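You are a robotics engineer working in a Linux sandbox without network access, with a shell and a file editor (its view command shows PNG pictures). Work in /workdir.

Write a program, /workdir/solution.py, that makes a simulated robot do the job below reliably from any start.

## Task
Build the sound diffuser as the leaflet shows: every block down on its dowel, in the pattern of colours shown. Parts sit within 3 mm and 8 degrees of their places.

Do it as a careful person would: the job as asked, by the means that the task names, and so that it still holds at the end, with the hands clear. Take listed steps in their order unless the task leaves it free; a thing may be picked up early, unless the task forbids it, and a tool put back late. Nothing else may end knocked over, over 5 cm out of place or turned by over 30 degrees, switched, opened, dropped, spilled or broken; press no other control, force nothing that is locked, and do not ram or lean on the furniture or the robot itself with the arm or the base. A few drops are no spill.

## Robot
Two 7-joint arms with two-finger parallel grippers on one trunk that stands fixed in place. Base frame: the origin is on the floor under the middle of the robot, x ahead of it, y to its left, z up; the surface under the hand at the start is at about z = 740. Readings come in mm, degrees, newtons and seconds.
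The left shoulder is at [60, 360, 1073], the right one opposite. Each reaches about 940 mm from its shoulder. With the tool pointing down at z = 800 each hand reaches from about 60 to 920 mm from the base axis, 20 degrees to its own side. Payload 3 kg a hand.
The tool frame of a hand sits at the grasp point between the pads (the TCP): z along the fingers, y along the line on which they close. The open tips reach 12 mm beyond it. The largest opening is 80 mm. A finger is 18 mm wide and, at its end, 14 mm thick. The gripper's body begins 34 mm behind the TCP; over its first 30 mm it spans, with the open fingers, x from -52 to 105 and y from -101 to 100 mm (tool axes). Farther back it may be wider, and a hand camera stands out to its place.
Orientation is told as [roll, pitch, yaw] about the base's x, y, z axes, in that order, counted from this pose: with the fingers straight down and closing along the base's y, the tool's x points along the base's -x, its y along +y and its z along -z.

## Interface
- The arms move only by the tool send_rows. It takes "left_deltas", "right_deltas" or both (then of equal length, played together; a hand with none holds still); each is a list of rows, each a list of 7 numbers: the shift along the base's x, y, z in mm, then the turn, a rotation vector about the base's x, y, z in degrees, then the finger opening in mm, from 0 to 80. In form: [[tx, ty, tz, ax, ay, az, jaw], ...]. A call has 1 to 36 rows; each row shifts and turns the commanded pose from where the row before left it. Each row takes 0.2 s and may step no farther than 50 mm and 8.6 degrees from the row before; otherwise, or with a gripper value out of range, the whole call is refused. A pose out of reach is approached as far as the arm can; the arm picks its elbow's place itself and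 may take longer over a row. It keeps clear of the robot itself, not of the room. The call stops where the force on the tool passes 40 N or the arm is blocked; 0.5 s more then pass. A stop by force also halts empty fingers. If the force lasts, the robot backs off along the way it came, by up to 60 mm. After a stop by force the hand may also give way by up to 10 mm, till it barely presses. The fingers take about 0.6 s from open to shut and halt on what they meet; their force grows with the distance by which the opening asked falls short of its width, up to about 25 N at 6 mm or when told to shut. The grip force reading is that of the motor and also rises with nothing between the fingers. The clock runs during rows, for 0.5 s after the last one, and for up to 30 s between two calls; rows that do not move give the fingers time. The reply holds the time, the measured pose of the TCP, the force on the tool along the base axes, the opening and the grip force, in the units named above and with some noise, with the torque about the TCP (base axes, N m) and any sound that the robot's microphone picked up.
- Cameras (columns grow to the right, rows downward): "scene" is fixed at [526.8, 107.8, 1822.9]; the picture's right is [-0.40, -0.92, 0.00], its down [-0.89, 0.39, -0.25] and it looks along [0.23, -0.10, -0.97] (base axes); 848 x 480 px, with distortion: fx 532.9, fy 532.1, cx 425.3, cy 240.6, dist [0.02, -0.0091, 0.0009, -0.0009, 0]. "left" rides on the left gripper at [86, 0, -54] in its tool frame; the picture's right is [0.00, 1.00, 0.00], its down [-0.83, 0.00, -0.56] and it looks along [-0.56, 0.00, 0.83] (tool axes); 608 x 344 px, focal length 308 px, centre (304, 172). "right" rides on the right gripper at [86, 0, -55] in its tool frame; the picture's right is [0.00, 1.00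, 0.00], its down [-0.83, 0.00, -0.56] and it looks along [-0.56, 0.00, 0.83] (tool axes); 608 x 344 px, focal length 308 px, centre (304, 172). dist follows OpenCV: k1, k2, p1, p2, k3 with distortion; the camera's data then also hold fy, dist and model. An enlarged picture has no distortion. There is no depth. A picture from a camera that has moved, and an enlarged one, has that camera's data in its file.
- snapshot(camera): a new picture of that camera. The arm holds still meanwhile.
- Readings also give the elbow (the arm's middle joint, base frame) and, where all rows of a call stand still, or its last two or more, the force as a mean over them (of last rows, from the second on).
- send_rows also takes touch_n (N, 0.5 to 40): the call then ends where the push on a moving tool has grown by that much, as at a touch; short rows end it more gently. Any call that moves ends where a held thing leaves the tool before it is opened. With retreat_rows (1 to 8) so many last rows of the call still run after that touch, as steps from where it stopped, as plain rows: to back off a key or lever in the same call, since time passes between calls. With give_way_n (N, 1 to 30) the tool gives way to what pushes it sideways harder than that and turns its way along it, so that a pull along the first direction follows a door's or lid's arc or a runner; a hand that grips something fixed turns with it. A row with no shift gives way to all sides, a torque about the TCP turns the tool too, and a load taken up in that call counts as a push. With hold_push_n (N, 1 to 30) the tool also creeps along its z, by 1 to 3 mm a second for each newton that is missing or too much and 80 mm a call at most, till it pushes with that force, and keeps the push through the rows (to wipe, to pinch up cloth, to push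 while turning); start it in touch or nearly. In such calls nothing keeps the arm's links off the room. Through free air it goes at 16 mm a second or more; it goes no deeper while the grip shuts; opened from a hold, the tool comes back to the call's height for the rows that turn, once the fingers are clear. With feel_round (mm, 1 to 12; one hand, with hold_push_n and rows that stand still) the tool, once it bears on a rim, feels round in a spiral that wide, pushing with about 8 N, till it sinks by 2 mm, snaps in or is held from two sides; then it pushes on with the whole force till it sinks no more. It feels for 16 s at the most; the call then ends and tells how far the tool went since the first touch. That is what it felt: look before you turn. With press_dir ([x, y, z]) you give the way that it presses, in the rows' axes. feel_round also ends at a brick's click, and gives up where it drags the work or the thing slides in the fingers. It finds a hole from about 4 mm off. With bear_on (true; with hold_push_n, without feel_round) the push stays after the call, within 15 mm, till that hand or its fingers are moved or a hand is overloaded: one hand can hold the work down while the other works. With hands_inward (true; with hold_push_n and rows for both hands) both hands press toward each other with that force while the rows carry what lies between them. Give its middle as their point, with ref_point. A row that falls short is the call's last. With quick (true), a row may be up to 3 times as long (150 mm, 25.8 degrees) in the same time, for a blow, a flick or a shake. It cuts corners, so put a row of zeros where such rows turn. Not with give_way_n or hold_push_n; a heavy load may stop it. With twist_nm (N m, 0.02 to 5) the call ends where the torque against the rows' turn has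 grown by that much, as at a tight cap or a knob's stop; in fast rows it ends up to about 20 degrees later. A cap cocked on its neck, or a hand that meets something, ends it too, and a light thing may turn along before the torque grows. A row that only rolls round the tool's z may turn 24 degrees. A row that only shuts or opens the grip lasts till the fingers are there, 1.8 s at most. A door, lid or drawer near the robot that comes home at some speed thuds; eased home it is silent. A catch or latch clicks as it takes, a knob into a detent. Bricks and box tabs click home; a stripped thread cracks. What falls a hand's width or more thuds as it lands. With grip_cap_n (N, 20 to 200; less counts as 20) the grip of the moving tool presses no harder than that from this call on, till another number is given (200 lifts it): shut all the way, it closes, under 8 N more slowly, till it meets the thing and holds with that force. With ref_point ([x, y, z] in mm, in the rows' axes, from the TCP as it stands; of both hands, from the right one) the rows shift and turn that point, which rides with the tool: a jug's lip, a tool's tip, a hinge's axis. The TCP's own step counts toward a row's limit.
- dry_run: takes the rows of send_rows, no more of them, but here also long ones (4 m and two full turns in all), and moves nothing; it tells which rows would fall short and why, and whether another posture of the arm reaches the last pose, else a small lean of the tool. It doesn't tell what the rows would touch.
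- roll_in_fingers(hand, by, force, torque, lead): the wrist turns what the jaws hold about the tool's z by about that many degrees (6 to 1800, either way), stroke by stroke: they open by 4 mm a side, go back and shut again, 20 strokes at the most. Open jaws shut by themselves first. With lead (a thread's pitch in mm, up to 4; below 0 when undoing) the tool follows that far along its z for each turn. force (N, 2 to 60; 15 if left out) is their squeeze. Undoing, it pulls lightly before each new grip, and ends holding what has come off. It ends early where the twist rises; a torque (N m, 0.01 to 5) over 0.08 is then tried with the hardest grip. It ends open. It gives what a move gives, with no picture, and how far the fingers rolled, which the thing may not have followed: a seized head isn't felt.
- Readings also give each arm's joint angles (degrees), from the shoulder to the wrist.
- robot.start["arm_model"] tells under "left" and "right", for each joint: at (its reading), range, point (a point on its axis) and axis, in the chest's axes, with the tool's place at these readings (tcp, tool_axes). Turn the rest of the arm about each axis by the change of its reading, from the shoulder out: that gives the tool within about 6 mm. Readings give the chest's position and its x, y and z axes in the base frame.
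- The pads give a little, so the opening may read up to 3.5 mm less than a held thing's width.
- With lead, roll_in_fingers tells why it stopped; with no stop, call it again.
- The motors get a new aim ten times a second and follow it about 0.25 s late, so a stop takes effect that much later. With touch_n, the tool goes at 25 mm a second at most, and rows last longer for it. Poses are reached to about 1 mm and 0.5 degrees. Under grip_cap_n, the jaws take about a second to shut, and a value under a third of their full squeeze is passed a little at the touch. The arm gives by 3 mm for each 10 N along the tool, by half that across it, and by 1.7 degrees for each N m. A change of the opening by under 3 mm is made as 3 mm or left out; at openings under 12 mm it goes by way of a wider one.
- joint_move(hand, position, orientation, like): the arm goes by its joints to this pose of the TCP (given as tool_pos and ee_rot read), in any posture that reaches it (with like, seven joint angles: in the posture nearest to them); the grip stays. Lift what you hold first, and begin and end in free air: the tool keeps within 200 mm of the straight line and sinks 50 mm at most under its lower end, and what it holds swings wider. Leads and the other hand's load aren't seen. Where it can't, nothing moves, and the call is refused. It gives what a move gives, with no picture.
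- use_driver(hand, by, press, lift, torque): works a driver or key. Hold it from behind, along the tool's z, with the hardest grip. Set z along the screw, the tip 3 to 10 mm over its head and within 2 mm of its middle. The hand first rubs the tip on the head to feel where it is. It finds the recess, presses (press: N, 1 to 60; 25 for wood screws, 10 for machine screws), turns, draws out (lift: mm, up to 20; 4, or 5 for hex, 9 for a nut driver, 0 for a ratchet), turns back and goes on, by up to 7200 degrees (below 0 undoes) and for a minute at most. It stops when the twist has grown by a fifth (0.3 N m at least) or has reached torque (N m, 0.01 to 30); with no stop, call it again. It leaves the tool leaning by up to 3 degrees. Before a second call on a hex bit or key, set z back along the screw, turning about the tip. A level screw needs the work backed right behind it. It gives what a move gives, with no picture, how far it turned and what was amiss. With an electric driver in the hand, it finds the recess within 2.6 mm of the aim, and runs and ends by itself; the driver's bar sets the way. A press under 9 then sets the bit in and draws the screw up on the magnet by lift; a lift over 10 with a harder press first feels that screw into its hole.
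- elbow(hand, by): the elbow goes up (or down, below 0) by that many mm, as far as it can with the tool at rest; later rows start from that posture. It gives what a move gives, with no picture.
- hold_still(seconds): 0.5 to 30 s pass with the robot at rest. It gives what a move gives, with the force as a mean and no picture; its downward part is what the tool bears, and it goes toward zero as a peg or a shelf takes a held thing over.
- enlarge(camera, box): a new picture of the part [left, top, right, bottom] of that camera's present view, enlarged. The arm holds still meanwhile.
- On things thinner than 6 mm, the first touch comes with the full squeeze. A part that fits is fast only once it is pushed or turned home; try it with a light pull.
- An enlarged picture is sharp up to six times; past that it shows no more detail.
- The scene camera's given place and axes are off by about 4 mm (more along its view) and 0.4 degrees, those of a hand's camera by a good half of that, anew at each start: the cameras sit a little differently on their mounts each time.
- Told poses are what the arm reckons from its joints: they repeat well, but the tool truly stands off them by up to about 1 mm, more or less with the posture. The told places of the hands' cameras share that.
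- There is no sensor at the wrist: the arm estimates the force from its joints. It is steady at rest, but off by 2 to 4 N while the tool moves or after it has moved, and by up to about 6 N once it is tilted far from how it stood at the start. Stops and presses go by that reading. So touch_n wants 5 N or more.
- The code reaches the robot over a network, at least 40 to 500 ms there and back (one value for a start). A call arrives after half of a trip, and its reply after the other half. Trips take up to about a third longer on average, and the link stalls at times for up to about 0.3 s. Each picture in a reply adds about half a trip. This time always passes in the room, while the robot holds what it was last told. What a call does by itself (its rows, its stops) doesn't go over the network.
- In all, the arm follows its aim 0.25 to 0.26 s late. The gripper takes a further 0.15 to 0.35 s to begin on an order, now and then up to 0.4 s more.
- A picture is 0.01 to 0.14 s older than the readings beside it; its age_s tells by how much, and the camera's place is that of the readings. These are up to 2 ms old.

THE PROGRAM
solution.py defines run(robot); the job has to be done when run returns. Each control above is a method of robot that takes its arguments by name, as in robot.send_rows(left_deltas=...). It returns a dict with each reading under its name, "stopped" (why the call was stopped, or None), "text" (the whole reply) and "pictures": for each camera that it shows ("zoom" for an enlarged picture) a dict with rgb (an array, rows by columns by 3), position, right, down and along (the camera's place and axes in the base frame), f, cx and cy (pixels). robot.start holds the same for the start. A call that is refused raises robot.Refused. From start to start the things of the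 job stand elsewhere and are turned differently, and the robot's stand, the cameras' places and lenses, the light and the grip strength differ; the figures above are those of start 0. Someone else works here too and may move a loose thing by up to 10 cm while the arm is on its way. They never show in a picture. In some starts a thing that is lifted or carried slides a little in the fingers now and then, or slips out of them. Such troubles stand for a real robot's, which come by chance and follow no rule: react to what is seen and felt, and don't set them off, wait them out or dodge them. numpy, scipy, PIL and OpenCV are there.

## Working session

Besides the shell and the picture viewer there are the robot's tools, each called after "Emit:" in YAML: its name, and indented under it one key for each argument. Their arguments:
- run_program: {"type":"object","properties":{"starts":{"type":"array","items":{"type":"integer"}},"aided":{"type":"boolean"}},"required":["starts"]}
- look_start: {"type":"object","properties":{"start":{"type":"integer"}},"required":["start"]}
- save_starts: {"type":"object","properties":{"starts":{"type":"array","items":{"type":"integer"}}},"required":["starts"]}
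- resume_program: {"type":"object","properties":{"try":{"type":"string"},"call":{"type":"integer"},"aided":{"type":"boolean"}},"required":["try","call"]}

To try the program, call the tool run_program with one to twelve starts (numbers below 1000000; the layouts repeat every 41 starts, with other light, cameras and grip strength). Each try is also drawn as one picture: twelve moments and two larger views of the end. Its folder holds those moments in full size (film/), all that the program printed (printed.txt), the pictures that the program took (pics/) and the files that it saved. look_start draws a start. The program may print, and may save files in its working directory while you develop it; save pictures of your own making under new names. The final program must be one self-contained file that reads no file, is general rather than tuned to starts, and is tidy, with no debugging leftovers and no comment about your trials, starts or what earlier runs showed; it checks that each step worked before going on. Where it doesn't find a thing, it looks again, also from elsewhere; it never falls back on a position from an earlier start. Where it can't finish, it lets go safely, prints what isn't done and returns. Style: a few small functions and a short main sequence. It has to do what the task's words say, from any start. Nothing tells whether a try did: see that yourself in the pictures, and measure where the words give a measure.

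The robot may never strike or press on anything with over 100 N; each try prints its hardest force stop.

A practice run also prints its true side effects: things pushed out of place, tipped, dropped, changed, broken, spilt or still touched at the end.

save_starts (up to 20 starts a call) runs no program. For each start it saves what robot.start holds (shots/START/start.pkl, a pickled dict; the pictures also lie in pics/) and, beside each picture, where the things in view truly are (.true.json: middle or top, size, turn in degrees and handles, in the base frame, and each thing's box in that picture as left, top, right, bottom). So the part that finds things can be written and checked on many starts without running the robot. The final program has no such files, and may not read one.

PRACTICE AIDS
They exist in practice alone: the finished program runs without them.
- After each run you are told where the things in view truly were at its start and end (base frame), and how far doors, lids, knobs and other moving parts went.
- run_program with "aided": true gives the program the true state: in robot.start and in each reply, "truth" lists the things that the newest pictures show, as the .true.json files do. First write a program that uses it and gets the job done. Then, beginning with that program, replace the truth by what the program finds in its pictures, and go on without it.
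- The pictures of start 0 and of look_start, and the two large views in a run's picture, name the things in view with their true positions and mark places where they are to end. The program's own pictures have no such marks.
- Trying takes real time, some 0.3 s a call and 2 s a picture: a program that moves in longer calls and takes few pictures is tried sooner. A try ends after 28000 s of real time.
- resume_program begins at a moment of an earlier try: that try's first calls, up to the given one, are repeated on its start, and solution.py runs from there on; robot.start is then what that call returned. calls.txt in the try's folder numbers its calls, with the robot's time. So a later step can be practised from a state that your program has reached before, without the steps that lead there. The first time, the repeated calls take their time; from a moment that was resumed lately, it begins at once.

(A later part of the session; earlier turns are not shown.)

```bash
cd /workdir; ls; ls src dev; wc -l src/*; cat dev/build.sh; cat src/f_planning.py
```

```text
dev
pics
runs
shots
solution.py
src
src_bak_1405
src_bak_1640
src_bak_1850
start0
view
dev:
__pycache__
_all.py
brief.sh
build.sh
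cols.pkl
colstats.py
data.py
det.py
env.py
fits.pkl
geo.py
geo2.py
held.pkl
lib.py
mk_drift.py
mont.py
padX.npy
reach.py
stats.py
t_align.py
t_align2.py
t_col.py
t_dbg.py
t_det.py
t_edge.py
t_edge2.py
t_edgegrip.py
t_far.py
t_find.py
t_fitpic.py
t_frame.py
t_held.py
t_hold.py
t_hold2.py
t_hold3.py
t_hold4.py
t_lab.py
t_leaf.py
t_pad.py
t_pad2.py
t_pads.py
t_plan.py
t_plans.py
t_ply.py
t_post.py
t_rank.py
t_rank2.py
t_reach.py
t_refits.py
t_right.py
t_rows.py
t_see.py
t_show.py
t_slides.py
t_spots.py
t_stray.py
t_strays.py
t_tone.py
t_vis.py
t_wall.py
t_why.py
tab_101.pkl
tab_106.pkl
tab_108.pkl
tab_110.pkl
tab_112.pkl
tab_115.pkl
tab_118.pkl
tab_82.pkl
tab_85.pkl
tab_89.pkl
tab_91.pkl
tab_94.pkl
vis.py

src:
a_geometry.py
b_pictures.py
c_finding.py
d_leaflet.py
e_arm.py
f_planning.py
g_actions.py
z_debug.py
  205 src/a_geometry.py
  182 src/b_pictures.py
  270 src/c_finding.py
   61 src/d_leaflet.py
  115 src/e_arm.py
  238 src/f_planning.py
  338 src/g_actions.py
  119 src/z_debug.py
 1528 total
#!/bin/bash
cd /workdir
if [ "$1" = dbg ]; then cat src/[a-z]_*.py > solution.py; [ -n "$2" ] && sed -i "s/^DROPS = {}/DROPS = $2/" solution.py; else cat src/[a-y]_*.py > solution.py; fi
python3 -c "import ast;ast.parse(open('solution.py').read())" && wc -l solution.py; python3 -m pyflakes solution.py 2>/dev/null | grep -v "redefinition\|z_debug" | head
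# ---------------------------------------------------------------- planning

@dataclass
class Table:
    """What is known of the things on the table."""
    pattern: dict = field(default_factory=dict)
    leaflet: Box = None
    frame: np.ndarray = None
    middle: float = 0.
    ground: np.ndarray = None
    trays: list = field(default_factory=list)
    blocks: list = field(default_factory=list)
    placed: dict = field(default_factory=dict)
    last_spot: np.ndarray = None
    setbacks: int = 0  # since a block was last set in

    @property
    def near_edge(self):
        return MAP[self.ground.mean(1) > .2, 0, 0].min() - 36

    def empty_cells(self, colour=None):
        return [cell for cell in CELLS if cell not in self.placed and colour in (None, self.pattern.get(cell))]

    def missing(self, colour):
        return len(self.empty_cells(colour)) - sum(block.kind == colour for block in self.blocks)

    def loose(self, without=None):
        return [block for block in self.blocks if block is not without]

    def things(self, without=None):
        return [self.leaflet] + self.loose(without) + moved(frame_boxes(self.placed), self.frame)

    def stands(self, block):
        """Whether a block is upright on the table or a tray."""
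        foot = block.centre[2] - block.half[2]
        return lean(block.at) < 4 and abs(foot - level(block.centre, self.trays)) < 4


@dataclass
class Plan:
    """How an arm takes a block to its target; grip is the hand's pose on the block."""
    score: float
    arm: Arm
    block: Box
    start: np.ndarray
    grip: np.ndarray
    target: np.ndarray
    cell: tuple
    in_the_way: Box


def grips(colour, standing):
    """Poses of the hand on a block, and how awkward each is."""
    block = block_at(colour, np.eye(4))
    top = block.half[2] - min(9, HEIGHT[colour] - 24)
    if standing:
        choices = itertools.product(range(-36, 37, 12), (0, -6, 6, -11, 11), (top, top + 3, top + 6))
    else:
        choices = itertools.product(range(-180, 180, 6), range(-18, 19, 6), (0, top, -top, top + 5, -top - 5))
    poses = np.array([pose((shift, 0, z), (0, tilt, 0)) for tilt, shift, z in choices])
    inset = (block.half - abs(poses @ (0, 0, -5, 1))[:, :3]).min(1)
    poses = poses[(inset > 5) & (gaps(poses, hand_boxes(80), [block])[:, 0] > 4)]
    return poses, abs(poses[:, 0, 3]) / 4 + (abs(poses[:, 2, 3]) - top).clip(0) / 2.5


def room(table, arms, poses, opening, least, block):
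    """Clearance [arm, pose] of the hand, HOPELESS where clearing can't help, and the block in its way."""
    spot = poses.reshape(-1, 4, 4)[0, :3, 3]
    near = [box for box in [TABLE_TOP] + tray_boxes(table.trays) + table.things(block)
            if norm(box.centre - spot) < 260 + norm(box.half)]
    usable = np.array([arm.reaches(poses, table.middle) for arm in arms])
    gap = np.zeros((*poses.shape[:-2], len(near)))
    gap[usable.any(0)] = gaps(poses[usable.any(0)], hand_boxes(opening), near)
    usable &= gap[..., [box not in table.blocks for box in near]].min(-1) >= least
    return np.where(usable, gap.min(-1), HOPELESS), np.array(near)[gap.argmin(-1)]


def strain(arms, poses):
    stretch, bend, turn = np.moveaxis([arm.posture(poses) for arm in arms], 1, 0)
    return (stretch / STRETCH) ** 20 + 8 * (.4 - bend).clip(0) + (turn / 150) ** 2 + lean(poses) / 12 + (
        lean(poses) / 55) ** 4


def plans(table, arms, blocks, targets, twist):
    """The best way for each block, all alike, to each (cell, pose) of the targets.

    With a twist about the block's axis the fingers take it by its edges instead of its faces.
    After setbacks chance has a say in the choice of arm and turn, so that a failure isn't repeated.
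    """
    choices, awkward = grips(blocks[0].kind, table.stands(blocks[0]))
    sees_frame = choices[:, 0, 2] > -.5  # tilted farther, the camera looks past it
    choices = turned(twist) @ choices
    width = width_in(blocks[0].at @ choices[0], blocks[0])
    random = np.random.default_rng(table.setbacks)

    def rate(at, opening, least, plenty, block, allowed=True):
        poses = (at @ QUARTERS)[:, None] @ choices
        gap, limit = room(table, arms, poses, opening, least, block)
        gap = np.where(allowed, gap, HOPELESS)
        score = np.minimum(gap, plenty) - strain(arms, poses) - (gap < least) * (80 - 3 * gap)
        score += random.uniform(0, 2 * max(table.setbacks - 1, 0), (len(arms), len(QUARTERS), 1))
        return score, np.where(gap < least, limit, None)

    only = blocks[0] if len(blocks) == 1 else None
    ends = [rate(at, width + RELEASE - 1, 1, 5, only, sees_frame) if cell else rate(at, width + APPROACH, 3, 9, only)
            for cell, at in targets]
    leans, best_puts = lean(np.array([at for _, at in targets])), np.array([put.max(1) for put, _ in ends])
    for block in blocks:
        take, at_start = rate(block.at, width + APPROACH, 3, 9, block)
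        for (cell, at), (put, at_end) in zip(targets, ends):
            own_side = np.array([arm.sign * at[1, 3] / 300 for arm in arms])
            scores = take[:, :, None] + put[:, None] - awkward + own_side[:, None, None, None]
            a, i, j, g = np.unravel_index(scores.argmax(), scores.shape)
            next_moves = put.max(1) + best_puts[leans < lean(at) - 1] - awkward
            still_to_do = lean(at) - next_moves.max(initial=-90) if lean(at) > 1 else 0
            yield Plan(scores.max() - still_to_do / 2, arms[a], block, block.at @ QUARTERS[i],
                       choices[g], at @ QUARTERS[j], cell, at_start[a, i, g] or at_end[a, j, g])


def free_spots(table, block, keep_clear=()):
    """Roomy places, well back from the edges, to stand a block; a fallen one may be laid there too."""
    inland = (MAP[..., 0] > table.near_edge + 120) & (abs(MAP[..., 1] - table.middle) < 480)
    points = MAP[::7, ::7][(table.ground & inland)[::7, ::7]]
    floors = np.array([pose((*point, level(point, table.trays))) for point in points])
    post = span('post', (-20, -20, 0), (20, 20, 100))
    gap = gaps(floors, [post], [table.leaflet, frame_body(table.frame), *table.loose(block), *keep_clear]).min(1)
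    score = np.minimum(gap, 90) - norm(points - (480, 0), axis=1) / 8
    score[(gap < 35) | (norm(points - block.centre[:2], axis=1) < 50)] = -np.inf
    attitudes = [pose((0, 0, block.half[2]))]
    if not table.stands(block):
        attitudes += [pose((0, 0, WIDTH / 2), (0, 90, yaw)) for yaw in (-100, -45, 45, 100)]
        attitudes += [pose((0, 0, WIDTH / 2 ** .5), (0, 90, 0)) @ turned(45), pose((0, 0, block.half[2]), (0, 180, 0))]
    spots = []
    while len(spots) < 8 * len(attitudes) and np.isfinite(score.max()):
        spots += [(None, floors[score.argmax()] @ attitude) for attitude in attitudes]
        score[norm(points - points[score.argmax()], axis=1) < 100] = -np.inf
    require(spots, 'there is no room to stand a block')
    return spots


def direct_plan(table, arms, blocks, targets):
    for twist in [0] if table.stands(blocks[0]) else [0, 15, -15, 30, -30, 45]:
        plan = max(plans(table, arms, blocks, targets, twist), key=lambda plan: plan.score)
        if plan.score > HOPELESS:
            break
    return plan


def best_plan(table, arms, blocks, targets, keep_clear=()):
    """A move to one of the targets or, failing that, one that makes way for it."""
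    plan = direct_plan(table, arms, blocks, targets)
    if plan.in_the_way is None:
        return plan
    require(plan.score > HOPELESS or plan.cell, f'a {plan.block.kind} block is out of reach')
    crowd = (plan.in_the_way if plan.score > HOPELESS else plan.block).centre
    for block in sorted(table.blocks, key=lambda block: norm(block.centre - crowd))[:6]:
        clearing = direct_plan(table, arms, [block], free_spots(table, block, keep_clear))
        if clearing.in_the_way is None:
            return clearing
    raise Setback(f'there is no room to grip a {plan.block.kind} block')


def next_plan(table, arms):
    """Stands up what has fallen; else sets in a block of the colour whose turn it is."""
    for block in table.blocks:
        if not table.stands(block):
            return best_plan(table, arms, [block], free_spots(table, block))
    colour = next(colour for colour in HEIGHT if table.empty_cells(colour))
    blocks = [block for block in table.blocks if block.kind == colour]
    require(blocks, f'no {colour} block is in sight')
    seats = [(cell, table.frame @ seat(cell, colour)) for cell in table.empty_cells(colour)]
    return best_plan(table, arms, blocks, seats)


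def way_down(placed, cell):
    """Points over a seat, in the frame's axes, that pass each neighbour's top edge at a distance.

    The gaps are hardly wider than a block, so it may brush the taller neighbours it has passed.
    """
    shifts = np.array(list(itertools.product(np.arange(-2.5, 2.6, .5), repeat=2)))
    around = [(HEIGHT[colour], abs((cell_pose(other, 0) - cell_pose(cell, 0))[:2, 3] - shifts) - WIDTH)
              for other, colour in placed.items() if norm(np.subtract(other, cell)) < 2]
    way = []
    for top in sorted({height for height, _ in around}, reverse=True):
        risk = sum(expit(-2 * gap).prod(1) for height, gap in around if height == top)
        brushing = sum((-.4 - gap.max(1)).clip(0) for height, gap in around if height > top)
        shift = shifts[np.argmin(np.log(risk + .002) + 6 * brushing + norm(shifts, axis=1) / 5)]
        way += [(*shift, top + 5), (*shift, top - 3)]
    return np.array(way + [(0, 0, DOWEL_TOP - FLOOR_TOP + 6), (0, 0, -3)])


def frame_body(at):
    return Box('frame', raised(at, 18), np.append(FRAME_HALF, 15))


def along(at, shift):
    return np.array([pose(part * shift) @ at for part in np.linspace(0, 1, 16)])


def plan_pull(table, arms):
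    """The shift that best brings the empty cells into reach, and the blocks in its way."""
    seats = np.array([table.frame @ cell_pose(cell, 120) for cell in table.empty_cells()])
    things = [table.leaflet] + table.trays + table.blocks
    fixed = np.array([thing not in table.blocks for thing in things])
    options = []
    for shift in map(np.array, itertools.product(range(0, -330, -15), range(-60, 61, 12), [0])):
        gap = gaps(along(table.frame, shift), [frame_body(np.eye(4))], things)
        pinched = gap.min(0) < np.minimum(gap[0] - .5, np.where(fixed, 8, 15))
        margin = frame_body(table.frame).corners[:, 0].min() + shift[0] - table.near_edge
        if not shift.any() or (margin > 100 and not pinched[fixed].any()):
            far = np.array([arm.posture(pose(shift) @ seats)[0] > STRETCH - 27 for arm in arms])
            cost = .3 * far.sum() + 3 * far.all(0).sum() + 2 * pinched.sum() + norm(shift) / 100 + shift.any()
            options.append((cost, shift, list(itertools.compress(things, pinched))))
    return min(options, key=lambda option: option[0])[1:]


def rim_grips():
    """Poses of the hand astride the rim, between two dowels."""
    (a, b), z = FRAME_HALF - RIM / 2, FLOOR_TOP + 13.5
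    spots = [(k * PITCH, s * b, 0) for k in range(-2, 3) for s in (-1, 1)]
    spots += [(s * a, k * PITCH / 2, 90) for k in (-1, 1) for s in (-1, 1)]
    return [pose((x, y, z), (0, 0, yaw + flip)) for x, y, yaw in spots for flip in (0, 180)]


def plan_rim_grip(table, arms, shift):
    """The arm and grip that pull the frame most nearly through its middle, if any is free."""
    inside = [box for box in frame_boxes(table.placed) if box.kind in HEIGHT] + [TABLE_TOP]
    options = []
    for arm, grip in itertools.product(arms, rim_grips()):
        path, hand = along(table.frame @ grip, shift), hand_boxes(RIM_OPENING)
        gap = min(gaps(path, hand, [table.leaflet] + tray_boxes(table.trays) + table.blocks).min(),
                  gaps(grip[None], hand, inside).min())
        if gap > 2 and arm.reaches(path, table.middle).all():
            lever = norm(np.cross((path[0] - table.frame)[:3, 3] * (1, 1, 0), unit(shift)))
            options.append((lever / 15 - min(gap, 10) / 3 + strain([arm], path).max(), arm, grip))
    return min(options, key=lambda option: option[0], default=(0, None, None))[1:]
```

```bash
cd /workdir; cat src/g_actions.py
```

```text
# ---------------------------------------------------------------- moving and looking

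def travel(arm, table, target):
    """Up, across over everything, to above the target; turns are made away from the leaflet."""
    held = [arm.held] if holds_block(arm) else []
    body = hand_boxes(80) + held
    hang = max(-(box.corners @ at[2, :3]).min() for box in body for at in [arm.at, *arm.path(arm.at, target, 45)])
    height = TABLE + FLOOR_TOP + max(HEIGHT.values()) + 25 + hang
    limit = min(720, table.leaflet.corners[:, 0].min() - 130) if table.leaflet else 720
    ends = [at_height(at, max(height, at[2, 3])) for at in (arm.at, target)]
    back = [pose((min(0, limit - at[0, 3]), 0, 0)) @ at for at in ends]
    if held and gaps(np.array(arm.path(raised(arm.at, 25), back[0], 8)), body, table.things()).min() > 8:
        ends[0] = raised(arm.at, 25)  # it rises on its way in, so a slip can't drop it out of reach
    arm.go(ends[0], *back, ends[1], step=30 if held else 45, slack=80)
    if not held:
        arm.raise_elbow()


def make_way(arms, table, working):
    """Takes all but the working arm aside, higher after setbacks, and leaves each in an easy posture."""
    for arm in sorted(arms, key=lambda arm: arm is working):
        arm.unwind()
        rest = pose((600, table.middle + 400 * arm.sign, 1100 + 10 * table.setbacks), (0, 0, -90 * arm.sign))
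        if arm is not working and norm(arm.at - rest) > 5:
            travel(arm, table, rest)


def views_of(pictures):
    return [arm.view(picture) for arm in pictures for picture in pictures[arm]]


def calibrate(pictures):
    """Finds how each camera sits on its hand: its place by the fingers, its aim by the frame."""
    for arm in pictures:
        arm.find_mount(pictures[arm])
    for _ in range(2):
        frame = find_frame(views_of(pictures), {})
        for arm in pictures:
            arm.mount = inv(aim_error([*map(arm.view, pictures[arm])], frame)) @ arm.mount


def look_over(arms, table):
    """Pictures of the whole table by each arm, from somewhat different places after each setback."""
    aside = pose((-20 * (table.setbacks % 3), 0, 25 * (table.setbacks % 2)))
    pictures = {}
    for arm in arms:
        make_way(arms, table, arm)
        arm.jaw, pictures[arm] = 80., []
        for x, y, z, pitch, yaw in VIEWPOINTS:
            travel(arm, table, aside @ pose((x, table.middle + y * arm.sign, z), (0, pitch, yaw)))
            pictures[arm].append(arm.picture())
    return pictures


def look_round(arms, table, spot):
    """Close pictures of a spot from all sides, by the second arm too where the first gets to few."""
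    over = pose((*spot[:2], max(905, spot[2] + 120)))
    stations = np.array([over @ turned(yaw) @ pose((-back, 0, 0), (0, pitch, 0))
                         for yaw, back, pitch in zip(range(0, 360, 45), [100, 10] * 4, [0, 15] * 4)])
    clear = gaps(stations, hand_boxes(80), [table.leaflet])[:, 0] > 25
    reached = {arm: stations[clear & arm.reaches(stations, table.middle)] for arm in arms}
    views = []
    for arm in sorted(arms, key=lambda arm: -len(reached[arm])):
        if len(views) < 5 and len(reached[arm]):
            make_way(arms, table, arm)
            arm.jaw = 80.
            for station in reached[arm][arm.posture(reached[arm])[2].argsort()]:
                travel(arm, table, station)
                views.append(arm.look())
    return views


def read_leaflet(arms, table):
    """Reads the pattern twice, the second time enlarged."""
    arm = arms[1]
    make_way(arms, table, arm)
    for x, y in ((600, 0), (540, -80), (640, 80), (640, -150)):
        travel(arm, table, pose((x, table.middle + y, 1100), (0, -22, 0)))
        view = arm.look()
        misfit, pattern, corners, paper = find_panel(view)
        if misfit < 0:
            box = np.r_[corners.min(0) - 30, corners.max(0) + 30].clip(0, view.labels.shape[::-1] * 2)
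            if find_panel(arm.look(box.astype(int).tolist()))[1] == pattern:
                table.pattern, table.leaflet = pattern, leaflet_box(view, corners, paper)
                return
    raise Setback('the leaflet could not be read')


def examine(arms, table, colour, spot, far_views=()):
    """Looks closely for a block at a spot and notes it, as set in if it is down in a cell of its colour."""
    views = look_round(arms, table, spot)
    block = find_stray(views if len(views) > 3 else views + list(far_views), colour, spot, table.things())
    if block is None:
        return
    for cell in table.empty_cells(colour):
        offset = inv(table.frame @ seat(cell, colour)) @ block.at
        if norm(offset[:3, 3]) < 3.5 and lean(offset) < 4 and abs((angles_of(offset)[2] + 45) % 90 - 45) < 5:
            table.placed[cell] = colour
            return
    if table.stands(block):
        block.at = upright(block.at, level(block.centre, table.trays) + block.half[2])
    table.blocks.append(block)


def first_survey(arms, table):
    pictures = look_over(arms, table)
    calibrate(pictures)
    views = views_of(pictures)
    table.trays = find_trays(views)
    if len(table.trays) == 2:
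        table.middle = np.mean([tray.centre[1] for tray in table.trays])
    read_leaflet(arms, table)
    table.frame = find_frame(views, {})
    wanted = {colour: table.missing(colour) for colour in HEIGHT}
    table.blocks = find_standing(views, wanted, table.trays, [table.leaflet, frame_body(table.frame)])
    return views


def survey(arms, table):
    """Finds the frame and the loose blocks; what has changed since the last time is examined."""
    if table.frame is None:
        views = first_survey(arms, table)
    else:
        views = views_of(look_over(arms, table))
        table.frame = find_frame(views, table.placed, table.frame)
        table.blocks = [block for block in table.blocks if still_there(views, block, table.things(block))]
    table.ground = find_ground(views)
    for colour in reversed(HEIGHT):
        spots = stray_spots(views, colour, table.things(), table.last_spot)
        for _ in range(table.missing(colour) + 5 + table.setbacks):
            if table.missing(colour):
                examine(arms, table, colour, next(spots), views)


# ---------------------------------------------------------------- handling

def holds_block(arm):
    return arm.jaw == 0 and WIDTH - 4 < arm.opening < width_in(np.eye(4), arm.held) + 4


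def withdrawn(at, distance):
    """The hand drawn up from a grip, its pads keeping in their planes."""
    return pose(distance * unit(np.array([0, 0, 1]) - at[:3, 1] * at[2, 1])) @ at


def pick(table, plan):
    """Takes the block, looking at it from on high and again from just above it."""
    arm, block = plan.arm, replace(plan.block, at=plan.start)
    table.blocks.remove(plan.block)
    arm.jaw = float(width_in(block.at @ plan.grip, block) + APPROACH)
    travel(arm, table, withdrawn(block.at @ plan.grip, 40))
    for distance in (40, 0):
        seen, support = refit([arm.look()], block, (2.5, 2.5, 1.5, 0, 0, 5), table.things(), 16)
        require(support > .5 and norm(seen.centre - block.centre) < 9, f'a {block.kind} block is not where it was')
        block.at = at_height(seen.at, block.centre[2])
        grasp = block.at @ plan.grip
        arm.go(at_height(withdrawn(grasp, 40), arm.at[2, 3]), withdrawn(grasp, distance), touch_n=9)
    arm.held = replace(block, at=inv(arm.at) @ block.at)
    arm.set_jaw(0)
    require(holds_block(arm), f'the fingers missed a {block.kind} block')


def check_hold(arm, view):
    """Notes how the block sits in the fingers now."""
    require(holds_block(arm), f'a {arm.held.kind} block slipped out')
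    for doubt, reach in (((2, .6, 2, .3, 1.2, .4), 24), ((4, .6, 5, .3, 5, .4), 50)):
        at, support = fit([view], [arm.held], view.hand, doubt, reach=reach)
        if support > .55:
            arm.held = moved([arm.held], inv(view.hand) @ at)[0]
            return


def check_frame(table, view, others, doubt):
    at, support = max((fit([view], frame_boxes(table.placed), table.frame, doubt, others, reach) for reach in (16, 4)),
                      key=lambda result: result[1])
    require(support > .5 and norm((at - table.frame)[:3, 3]) < 12, 'the frame is not where it was')
    table.frame = upright(at, TABLE)
    return at


def lower(arm, *targets):
    arm.move(*targets, step=2.5, touch_n=9)
    require(holds_block(arm), f'a {arm.held.kind} block slipped out')


def settle(arm, home, way):
    """Lowers the held block along the way, a little aside where it catches; tells if it is down."""
    for nudge in [*NUDGES, *NUDGES[:3] * 1.5]:
        short = arm.at[2, 3] - home[2, 3]
        lower(arm, *(pose(point + nudge) @ home for point in way if point[2] < short + 3))
        if arm.at[2, 3] - home[2, 3] < 3.5:
            return True
        arm.move(raised(arm.at, 6), step=6)
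    return False


def release(arm):
    arm.set_jaw(max(arm.opening, WIDTH) + RELEASE)
    require(arm.opening > arm.jaw - 3, 'the fingers did not open')
    arm.go(raised(arm.at, 35), step=18, slack=15)


def insert(table, plan):
    """Lines the block up over its dowel, by pictures that show both, and lowers it home."""
    arm, place = plan.arm, inv(table.frame) @ plan.target
    travel(arm, table, plan.target @ inv(arm.held.at))
    for _ in range(4):
        view = arm.look()
        check_hold(arm, view)
        frame = check_frame(table, view, table.loose() + moved([arm.held], view.hand), (2, 2, 1.5, .15, .15, 1))
        home = at_height(frame, (frame[2, 3] + TABLE) / 2) @ place @ inv(arm.held.at)
        way = way_down(table.placed, plan.cell) @ table.frame[:3, :3].T
        entry = raised(pose(way[0]) @ home, 2)
        close = norm((entry - arm.at)[:3, 3]) < 5
        arm.go(at_height(entry, max(arm.at[2, 3], entry[2, 3])), entry, touch_n=9)
        if close and settle(arm, home, way):
            table.placed[plan.cell], table.setbacks = arm.held.kind, 0
            return release(arm)
        arm.go(at_height(arm.at, entry[2, 3]), step=10)
    raise Setback(f'a {arm.held.kind} block would not go down on its dowel')


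def put_down(table, arm, target):
    """Sets the held block down on a free place."""
    travel(arm, table, target @ inv(arm.held.at))
    check_hold(arm, arm.look())
    home = target @ inv(arm.held.at)
    arm.go(at_height(home, arm.at[2, 3]), raised(home, 15), touch_n=9)
    lower(arm, raised(home, -3))
    release(arm)


def carry_out(table, arms, plan):
    make_way(arms, table, plan.arm)
    table.last_spot = plan.block.centre
    pick(table, plan)
    try:
        if plan.cell is not None:
            return insert(table, plan)
        put_down(table, plan.arm, plan.target)
    except Setback:
        table.last_spot = plan.arm.at[:3, 3]
        if holds_block(plan.arm):
            table.last_spot = plan.block.centre
            put_down(table, plan.arm, plan.start)
        raise
    table.last_spot = plan.target[:3, 3]
    if table.stands(plan.block):
        table.blocks.append(replace(plan.block, at=plan.target))
    else:
        examine(arms, table, plan.block.kind, table.last_spot)
        require(not table.missing(plan.block.kind), f'a {plan.block.kind} block is not where it was put')


def pull_frame(table, arms):
    """Draws the frame nearer by its rim where cells are out of reach, clearing its way first."""
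    shift, in_the_way = plan_pull(table, arms)
    if not shift.any():
        return
    lane = [frame_body(at) for at in along(table.frame, shift)]
    while any(block in table.blocks for block in in_the_way):
        block = next(block for block in in_the_way if block in table.blocks)
        carry_out(table, arms, best_plan(table, arms, [block], free_spots(table, block, lane), lane))
    arm, grip = plan_rim_grip(table, arms, shift)
    if arm is None:
        return
    make_way(arms, table, arm)
    arm.jaw = RIM_OPENING
    travel(arm, table, table.frame @ grip)
    for lift in (40, 0):
        check_frame(table, arm.look(), table.loose(), (3, 3, 0, 0, 0, 1))
        arm.go(at_height(table.frame @ grip, arm.at[2, 3]), raised(table.frame @ grip, lift), touch_n=9)
    arm.set_jaw(0)
    require(abs(arm.opening - RIM) < 4, 'the fingers missed the rim')
    arm.go(pose(shift) @ arm.at, step=8, touch_n=20)
    arm.set_jaw(RIM_OPENING)
    table.frame = pose(shift) @ table.frame
    travel(arm, table, arm.at)
    check_frame(table, arm.look(), table.loose(), (3, 3, 0, 0, 0, 2))


def back_off(arm):
    """Sets down what a hand still holds, lets go and takes the hand straight up."""
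    if holds_block(arm):
        arm.move(at_height(arm.at, TABLE + 15), step=5, touch_n=9)
    if arm.jaw == 0:
        arm.set_jaw(min(80., arm.opening + 6))
    arm.move(at_height(arm.at, max(arm.at[2, 3], 930)), step=20)


# ---------------------------------------------------------------- the job

def set_next_block(table, arms):
    for _ in range(8):
        plan = next_plan(table, arms)
        carry_out(table, arms, plan)
        if plan.cell is not None:
            return
    raise Setback('the blocks keep getting in the way')


def inspect(arms, table):
    """Looks round the full frame; a block not seen down in its place counts as lost."""
    views = look_round(arms, table, raised(table.frame, 120)[:3, 3])
    table.frame = find_frame(views, table.placed, table.frame)
    parts = moved(frame_boxes(table.placed), table.frame)
    for cell, block in zip(CELLS, parts[-len(CELLS):]):
        if not looks_seated(views, block, [box for box in parts if box is not block]):
            table.last_spot = block.centre
            del table.placed[cell]
    require(not table.empty_cells(), 'not every block is down in its place')


def build(arms, table):
    survey(arms, table)
    require(table.setbacks > 2 or not any(map(table.missing, HEIGHT)), 'not all the blocks are in sight')
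    if table.empty_cells() and all(map(table.stands, table.blocks)):
        pull_frame(table, arms)
    while table.empty_cells():
        set_next_block(table, arms)
    inspect(arms, table)
    make_way(arms, table, None)


def run(robot):
    arms, table = [Arm(robot, 'left'), Arm(robot, 'right')], Table()
    for _ in range(4 * PATIENCE):
        try:
            return build(arms, table)
        except Exception as trouble:  # whatever it is, the hands let go before anything else
            print(f'Setback: {trouble}.')
        for arm in arms:
            with suppress(robot.Refused):
                back_off(arm)
        table.setbacks += 1
        if table.setbacks == PATIENCE:
            break
    print('Not done. Cells (row, column) without their block:', table.empty_cells())
```

```bash
cd /workdir; cat src/a_geometry.py src/e_arm.py
```

```text
"""Builds the sound diffuser: reads the leaflet, then sets each block on its dowel.

Everything is modelled as boxes in the base frame (mm, degrees). A hand's frame has its
origin at the TCP, z back up the fingers, y along their closing line and the camera at -x.
"""
import itertools
from contextlib import suppress
from dataclasses import dataclass, field, replace

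import cv2
import numpy as np
from numpy.linalg import inv, norm
from scipy.ndimage import gaussian_filter, uniform_filter
from scipy.spatial.transform import Rotation
from scipy.special import expit

TABLE, TRAY_FLOOR, TRAY_RIM = 740., 748., 754.
WIDTH = 40.
HEIGHT = {'cream': 30., 'orange': 55., 'blue': 80., 'brown': 105.}  # in the leaflet's order
ROWS, COLUMNS, PITCH = 3, 6, 41.2
FRAME_HALF, RIM = np.array([134., 72.2]), 10.
FLOOR_TOP, RIM_TOP, DOWEL_TOP = 15., 22.5, 31.  # above the table
CELLS = list(itertools.product(range(ROWS), range(COLUMNS)))  # row 0 is at the hanger

# Colours against the table's grey: means and spreads of log R/G, log G/B, log brightness.
PALETTE = {
    'table': ((0, -.02, -.1), (.05, .07, .45)),
    'rim': ((.02, -.03, -1.1), (.08, .1, .35)),
    'paper': ((.04, .06, .55), (.05, .05, .2)),
    'felt': ((-.27, .17, -.1), (.08, .08, .4)),
    'wall': ((.75, -.45, -1.), (.15, .15, .4)),
    'brass': ((.26, .9, .25), (.05, .17, .4)),
    'cream': ((.12, .29, .3), (.055, .07, .4)),
    'orange': ((.5, .78, .1), (.08, .2, .45)),
    'blue': ((-.34, -.23, -.25), (.11, .07, .45)),
    'brown': ((.32, .28, -.65), (.1, .1, .35))}
UNSEEN = 255
SURE = .35  # least product of matching edges, matching colour and contrast for a block
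MAP_STEP = 3.
MAP = np.stack(np.meshgrid(np.arange(270, 1050, MAP_STEP), np.arange(-690, 690, MAP_STEP),
                           indexing='ij'), -1)

PATIENCE = 12  # setbacks in a row before giving up
HOPELESS = -1000.
FOLDED, STRETCH = 240., 712.  # nearest and farthest that a wrist is taken from its shoulder
APPROACH, RELEASE = 10., 5.  # the fingers' opening beyond a block's width
RIM_OPENING = 28.
NUDGES = 1.3 * np.array([(0, 0, 0), (1, 1, 0), (-1, -1, 0), (1, -1, 0), (-1, 1, 0)])
# x, y towards the hand's own side, z, pitch, yaw
VIEWPOINTS = ((600, 300, 1150, 34, 0), (720, 300, 1080, 15, 0), (730, 300, 1130, 34, 180),
              (680, 80, 1150, 34, 180))


class Setback(Exception):
    """A step did not work out; the table has to be looked over again."""


def require(condition, trouble):
    if not condition:
        raise Setback(trouble)


# ---------------------------------------------------------------- geometry

def pose(position=(0, 0, 0), angles=(0, 0, 0)):
    matrix = np.eye(4)
    matrix[:3, :3] = Rotation.from_euler('xyz', angles, degrees=True).as_matrix()
    matrix[:3, 3] = position
    return matrix


def turned(yaw):
    return pose(angles=(0, 0, yaw))


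def tilted(vector):
    return pose(angles=Rotation.from_rotvec(vector).as_euler('xyz', degrees=True))


def raised(at, height):
    return pose((0, 0, height)) @ at


def at_height(at, z):
    return raised(at, z - at[2, 3])


def angles_of(at):
    return Rotation.from_matrix(at[..., :3, :3]).as_euler('xyz', degrees=True)


def turn_vector(at):
    return Rotation.from_matrix(at[:3, :3]).as_rotvec(degrees=True)


def apply(at, points):
    return np.asarray(points, float) @ at[:3, :3].T + at[:3, 3]


def upright(at, z):
    return pose((*at[:2, 3], z), (0, 0, angles_of(at)[2]))


def lean(poses):
    return np.degrees(np.arccos(poses[..., 2, 2].clip(-1, 1)))


def unit(vectors):
    return vectors / norm(vectors, axis=-1, keepdims=True)


@dataclass(eq=False)
class Box:
    kind: str
    at: np.ndarray
    half: np.ndarray
    radius: float = 0.

    @property
    def centre(self):
        return self.at[:3, 3]

    @property
    def corners(self):
        return apply(self.at, CORNERS * self.half)


def span(kind, corner, opposite, radius=0.):
    corner, opposite = np.array(corner, float), np.array(opposite, float)
    return Box(kind, pose((corner + opposite) / 2), abs(opposite - corner) / 2, radius)


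def moved(boxes, motion):
    return [replace(box, at=motion @ box.at) for box in boxes]


def block_at(colour, at):
    return Box(colour, at, np.array([WIDTH, WIDTH, HEIGHT[colour]]) / 2, 1.)


def width_in(hand, block):
    """A block's extent along the line on which the fingers close."""
    return 2 * abs(hand[:3, 1] @ block.at[:3, :3]) @ block.half


def cell_pose(cell, height):
    row, column = cell
    return pose(((column - (COLUMNS - 1) / 2) * PITCH, ((ROWS - 1) / 2 - row) * PITCH, height))


def seat(cell, colour):
    return cell_pose(cell, FLOOR_TOP + HEIGHT[colour] / 2)


def rim_boxes(a, b, top):
    return [box for s in (-1, 1) for box in (span('rim', (-a, s * (b - RIM), 3), (a, s * b, top), .3),
                                             span('rim', (s * (a - RIM), -b, 3), (s * a, b, top), .3))]


def tray_boxes(trays):
    return trays + [box for tray in trays for box in moved(rim_boxes(*tray.half[:2], TRAY_RIM - TABLE), tray.at)]


def frame_boxes(placed):
    """The frame, hanger at +y, with the blocks that are in it."""
    a, b = FRAME_HALF
    boxes = [span('floor', (RIM - a, RIM - b, 8), (a - RIM, b - RIM, FLOOR_TOP))] + rim_boxes(a, b, RIM_TOP)
    for cell in CELLS:
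        boxes.append(block_at(placed[cell], seat(cell, placed[cell])) if cell in placed else
                     Box('dowel', cell_pose(cell, DOWEL_TOP - 10), np.array([4, 4, 10.]), 3.99))
    return boxes


def finger_boxes(opening, margin=0.):
    return [span('hand', (-10 - margin, s * (opening / 2 - margin), low - margin),
                 (10 + margin, s * (opening / 2 + thick + margin), high))
            for s in (-1, 1) for low, high, thick in ((-12, 5, 14), (5, 15, 20), (15, 34, 26))]


def hand_boxes(opening):
    return finger_boxes(opening) + [span('hand', (-22, -102, 33), (22, 102, 115)),
                                    span('hand', (28, -17, 43), (55, 17, 88)),
                                    span('hand', (-110, -16, 46), (-28, 16, 95)),
                                    span('hand', (-55, -55, 95), (55, 55, 300))]


def gaps(poses, parts, obstacles):
    """Clearance [pose, obstacle] of a body whose parts lie along its own axes."""
    at = inv(poses)[:, None] @ np.array([box.at for box in obstacles])
    axes, half = at[..., :3, :3], np.array([box.half for box in obstacles])
    spread = np.einsum('nmij,mj->nmi', abs(axes), half)
    found = []
    for part in parts:
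        offset = at[..., :3, 3] - part.centre
        theirs = abs(np.einsum('nmji,nmj->nmi', axes, offset)) - half - part.half @ abs(axes)
        found.append(np.maximum(abs(offset) - part.half - spread, theirs).max(2))
    return np.min(found, 0)


CORNERS = np.array(list(itertools.product((-1, 1), repeat=3)))
EDGES = np.array([(a, b) for a, b in itertools.combinations(range(8), 2) if CORNERS[a] @ CORNERS[b] == 1])
QUARTERS = np.array([turned(90 * k) for k in range(4)])
TABLE_TOP = span('table', (0, -1000, TABLE - 50), (1500, 1000, TABLE))


# ---------------------------------------------------------------- the arms

class Arm:
    """One arm with its gripper and camera."""

    def __init__(self, robot, side):
        self.robot, self.side, self.sign = robot, side, 1 if side == 'left' else -1
        self.shoulder = np.array([60, 360 * self.sign, 1073.])
        self.reading, self.jaw = robot.start, 80.
        self.told_mount = self.mount = self.grey = None
        self.held = None  # the gripped block, in the hand's frame

    @property
    def at(self):
        return pose(self.reading[self.side + '_tool_pos'], self.reading[self.side + '_ee_rot'])

    @property
    def opening(self):
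        return self.reading[self.side + '_opening']

    def posture(self, poses):
        """With the elbow up: the wrist's distance from the shoulder, how far its bend is from
        the straight line where the arm loses its way, and its turn from the middle of its range."""
        up = poses[..., :3, 2]
        forearm = offset = poses[..., :3, 3] + 207 * up - self.shoulder
        for _ in range(3):
            outward = unit(np.cross(up, np.cross(forearm, up)))
            wrist = offset - 88 * outward
            stretch, ahead = norm(wrist, axis=-1, keepdims=True), unit(wrist * (1, 1, 0))
            dip = np.arccos((stretch / 786 + 60.6 / stretch).clip(-1, 1)) + .21 - np.arcsin(wrist[..., 2:] / stretch)
            bend = (up * (ahead * np.sin(dip) + (0, 0, 1) * np.cos(dip))).sum(-1)
            forearm = ahead * np.cos(dip) - (0, 0, 1) * np.sin(dip)
            forearm += ahead * (.3 - bend[..., None]).clip(0)
        x, y = np.moveaxis(np.einsum('...i,...ij->...j', outward, poses[..., :3, :2]), -1, 0)
        turn = (np.degrees(np.arctan2(-y, x)) + 45 * self.sign + 180) % 360 - 180
        return stretch[..., 0], bend - .6 * abs(np.cross(ahead, up)[..., 2]), turn

    def reaches(self, poses, middle):
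        """Whether the hand gets there, and above it, keeping clear of the other arm and the wall."""
        stretch, bend, turn = self.posture(np.array([poses, raised(poses, 150)]))
        easy = (stretch > FOLDED) & (stretch < STRETCH) & (bend > -.25) & (abs(turn) < 148 - .2 * lean(poses))
        fingers, wrist = (self.sign * (poses[..., 1, :] @ (0, 0, up, 1) - middle) for up in (0, 207))
        return easy.all(0) & (np.minimum(fingers, wrist) > -250) & (wrist < 520) & (lean(poses) < 65)

    def path(self, start, end, step):
        """Poses in a straight line to the end, the hand's turn staying within the wrist's range."""
        def state(at):
            tilt = np.cross((0, 0, 1), at[:3, 2]) / np.sinc(lean(at) / 180)
            yaw = angles_of(inv(tilted(tilt)) @ at)[2]
            x, y = at[:2, 3] - self.shoulder[:2]
            about = np.degrees(np.arctan2(y, x)) - 45 * self.sign + self.posture(at)[2]
            return np.r_[at[:3, 3], tilt, (yaw - about + 180) % 360 - 180 + about]

        shift, tilt, spin = map(norm, np.split(state(end) - state(start), (3, 6)))
        count = int(np.ceil(max(shift / step, (np.degrees(tilt) + spin) / 8.4)))
        return [pose(between[:3]) @ tilted(between[3:6]) @ turned(between[6])
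                for between in np.linspace(state(start), state(end), 1 + count)[1:]]

    def rows(self, targets, step):
        last = self.at
        for target in targets:
            for at in self.path(last, target, step):
                yield [*(at - last)[:3, 3].tolist(), *turn_vector(at @ inv(last)).tolist(), self.jaw]
                last = at
        yield [0.] * 6 + [self.jaw]

    def move(self, *targets, step=45, **options):
        """Moves through the targets; gives the reason if it was stopped."""
        rows = list(self.rows(targets, step))
        for first in range(0, len(rows), 36):
            self.reading = self.robot.send_rows(**{self.side + '_deltas': rows[first:first + 36]}, **options)
            if self.reading['stopped']:
                return self.reading['stopped']
        return None

    def go(self, *targets, slack=6, **options):
        stop = self.move(*targets, **options)
        require(not stop, f'the {self.side} arm {stop}')
        require(norm((self.at - targets[-1])[:3, 3]) < slack, f'the {self.side} arm fell short')

    def raise_elbow(self):
        """Turning the hand lets the elbow wander aside, towards the wall or the other arm."""
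        aside = unit(np.cross((0, 0, 1), apply(self.at, (0, 0, 207)) - self.shoulder))
        if abs((self.reading[self.side + '_elbow'] - self.shoulder) @ aside) > 60:
            self.reading = self.robot.elbow(hand=self.side, by=200)

    def unwind(self):
        """The rolling joints can wind against each other; if they have, a joint move up high undoes it."""
        if max(map(abs, self.reading[self.side + '_joint angles'][:5:2])) > 85:
            self.move(at_height(self.at, 1050))
            with suppress(self.robot.Refused):
                self.reading = self.robot.joint_move(hand=self.side, position=[550, 200 * self.sign, 1050],
                                                     orientation=[0, 0, 0], like=[15, 5, 0, 120, 0, 55, 15])

    def set_jaw(self, opening):
        self.jaw = float(opening)
        self.move()

    def picture(self, box=None):
        if box:
            return self.robot.enlarge(camera=self.side, box=box)['pictures']['zoom']
        return self.robot.snapshot(camera=self.side)['pictures'][self.side]

    def find_mount(self, pictures):
        self.reading = self.robot.hold_still(seconds=.5)
        self.told_mount = inv(self.at) @ camera_pose(self.picture())
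        self.grey = table_grey(pictures[0]['rgb'])
        self.mount = true_mount(pictures, self.told_mount, self.grey)

    def view(self, picture):
        hand = camera_pose(picture) @ inv(self.told_mount)
        return View(picture, hand @ self.mount, hand, self.opening, self.grey)

    def look(self, box=None):
        return self.view(self.picture(box))
```

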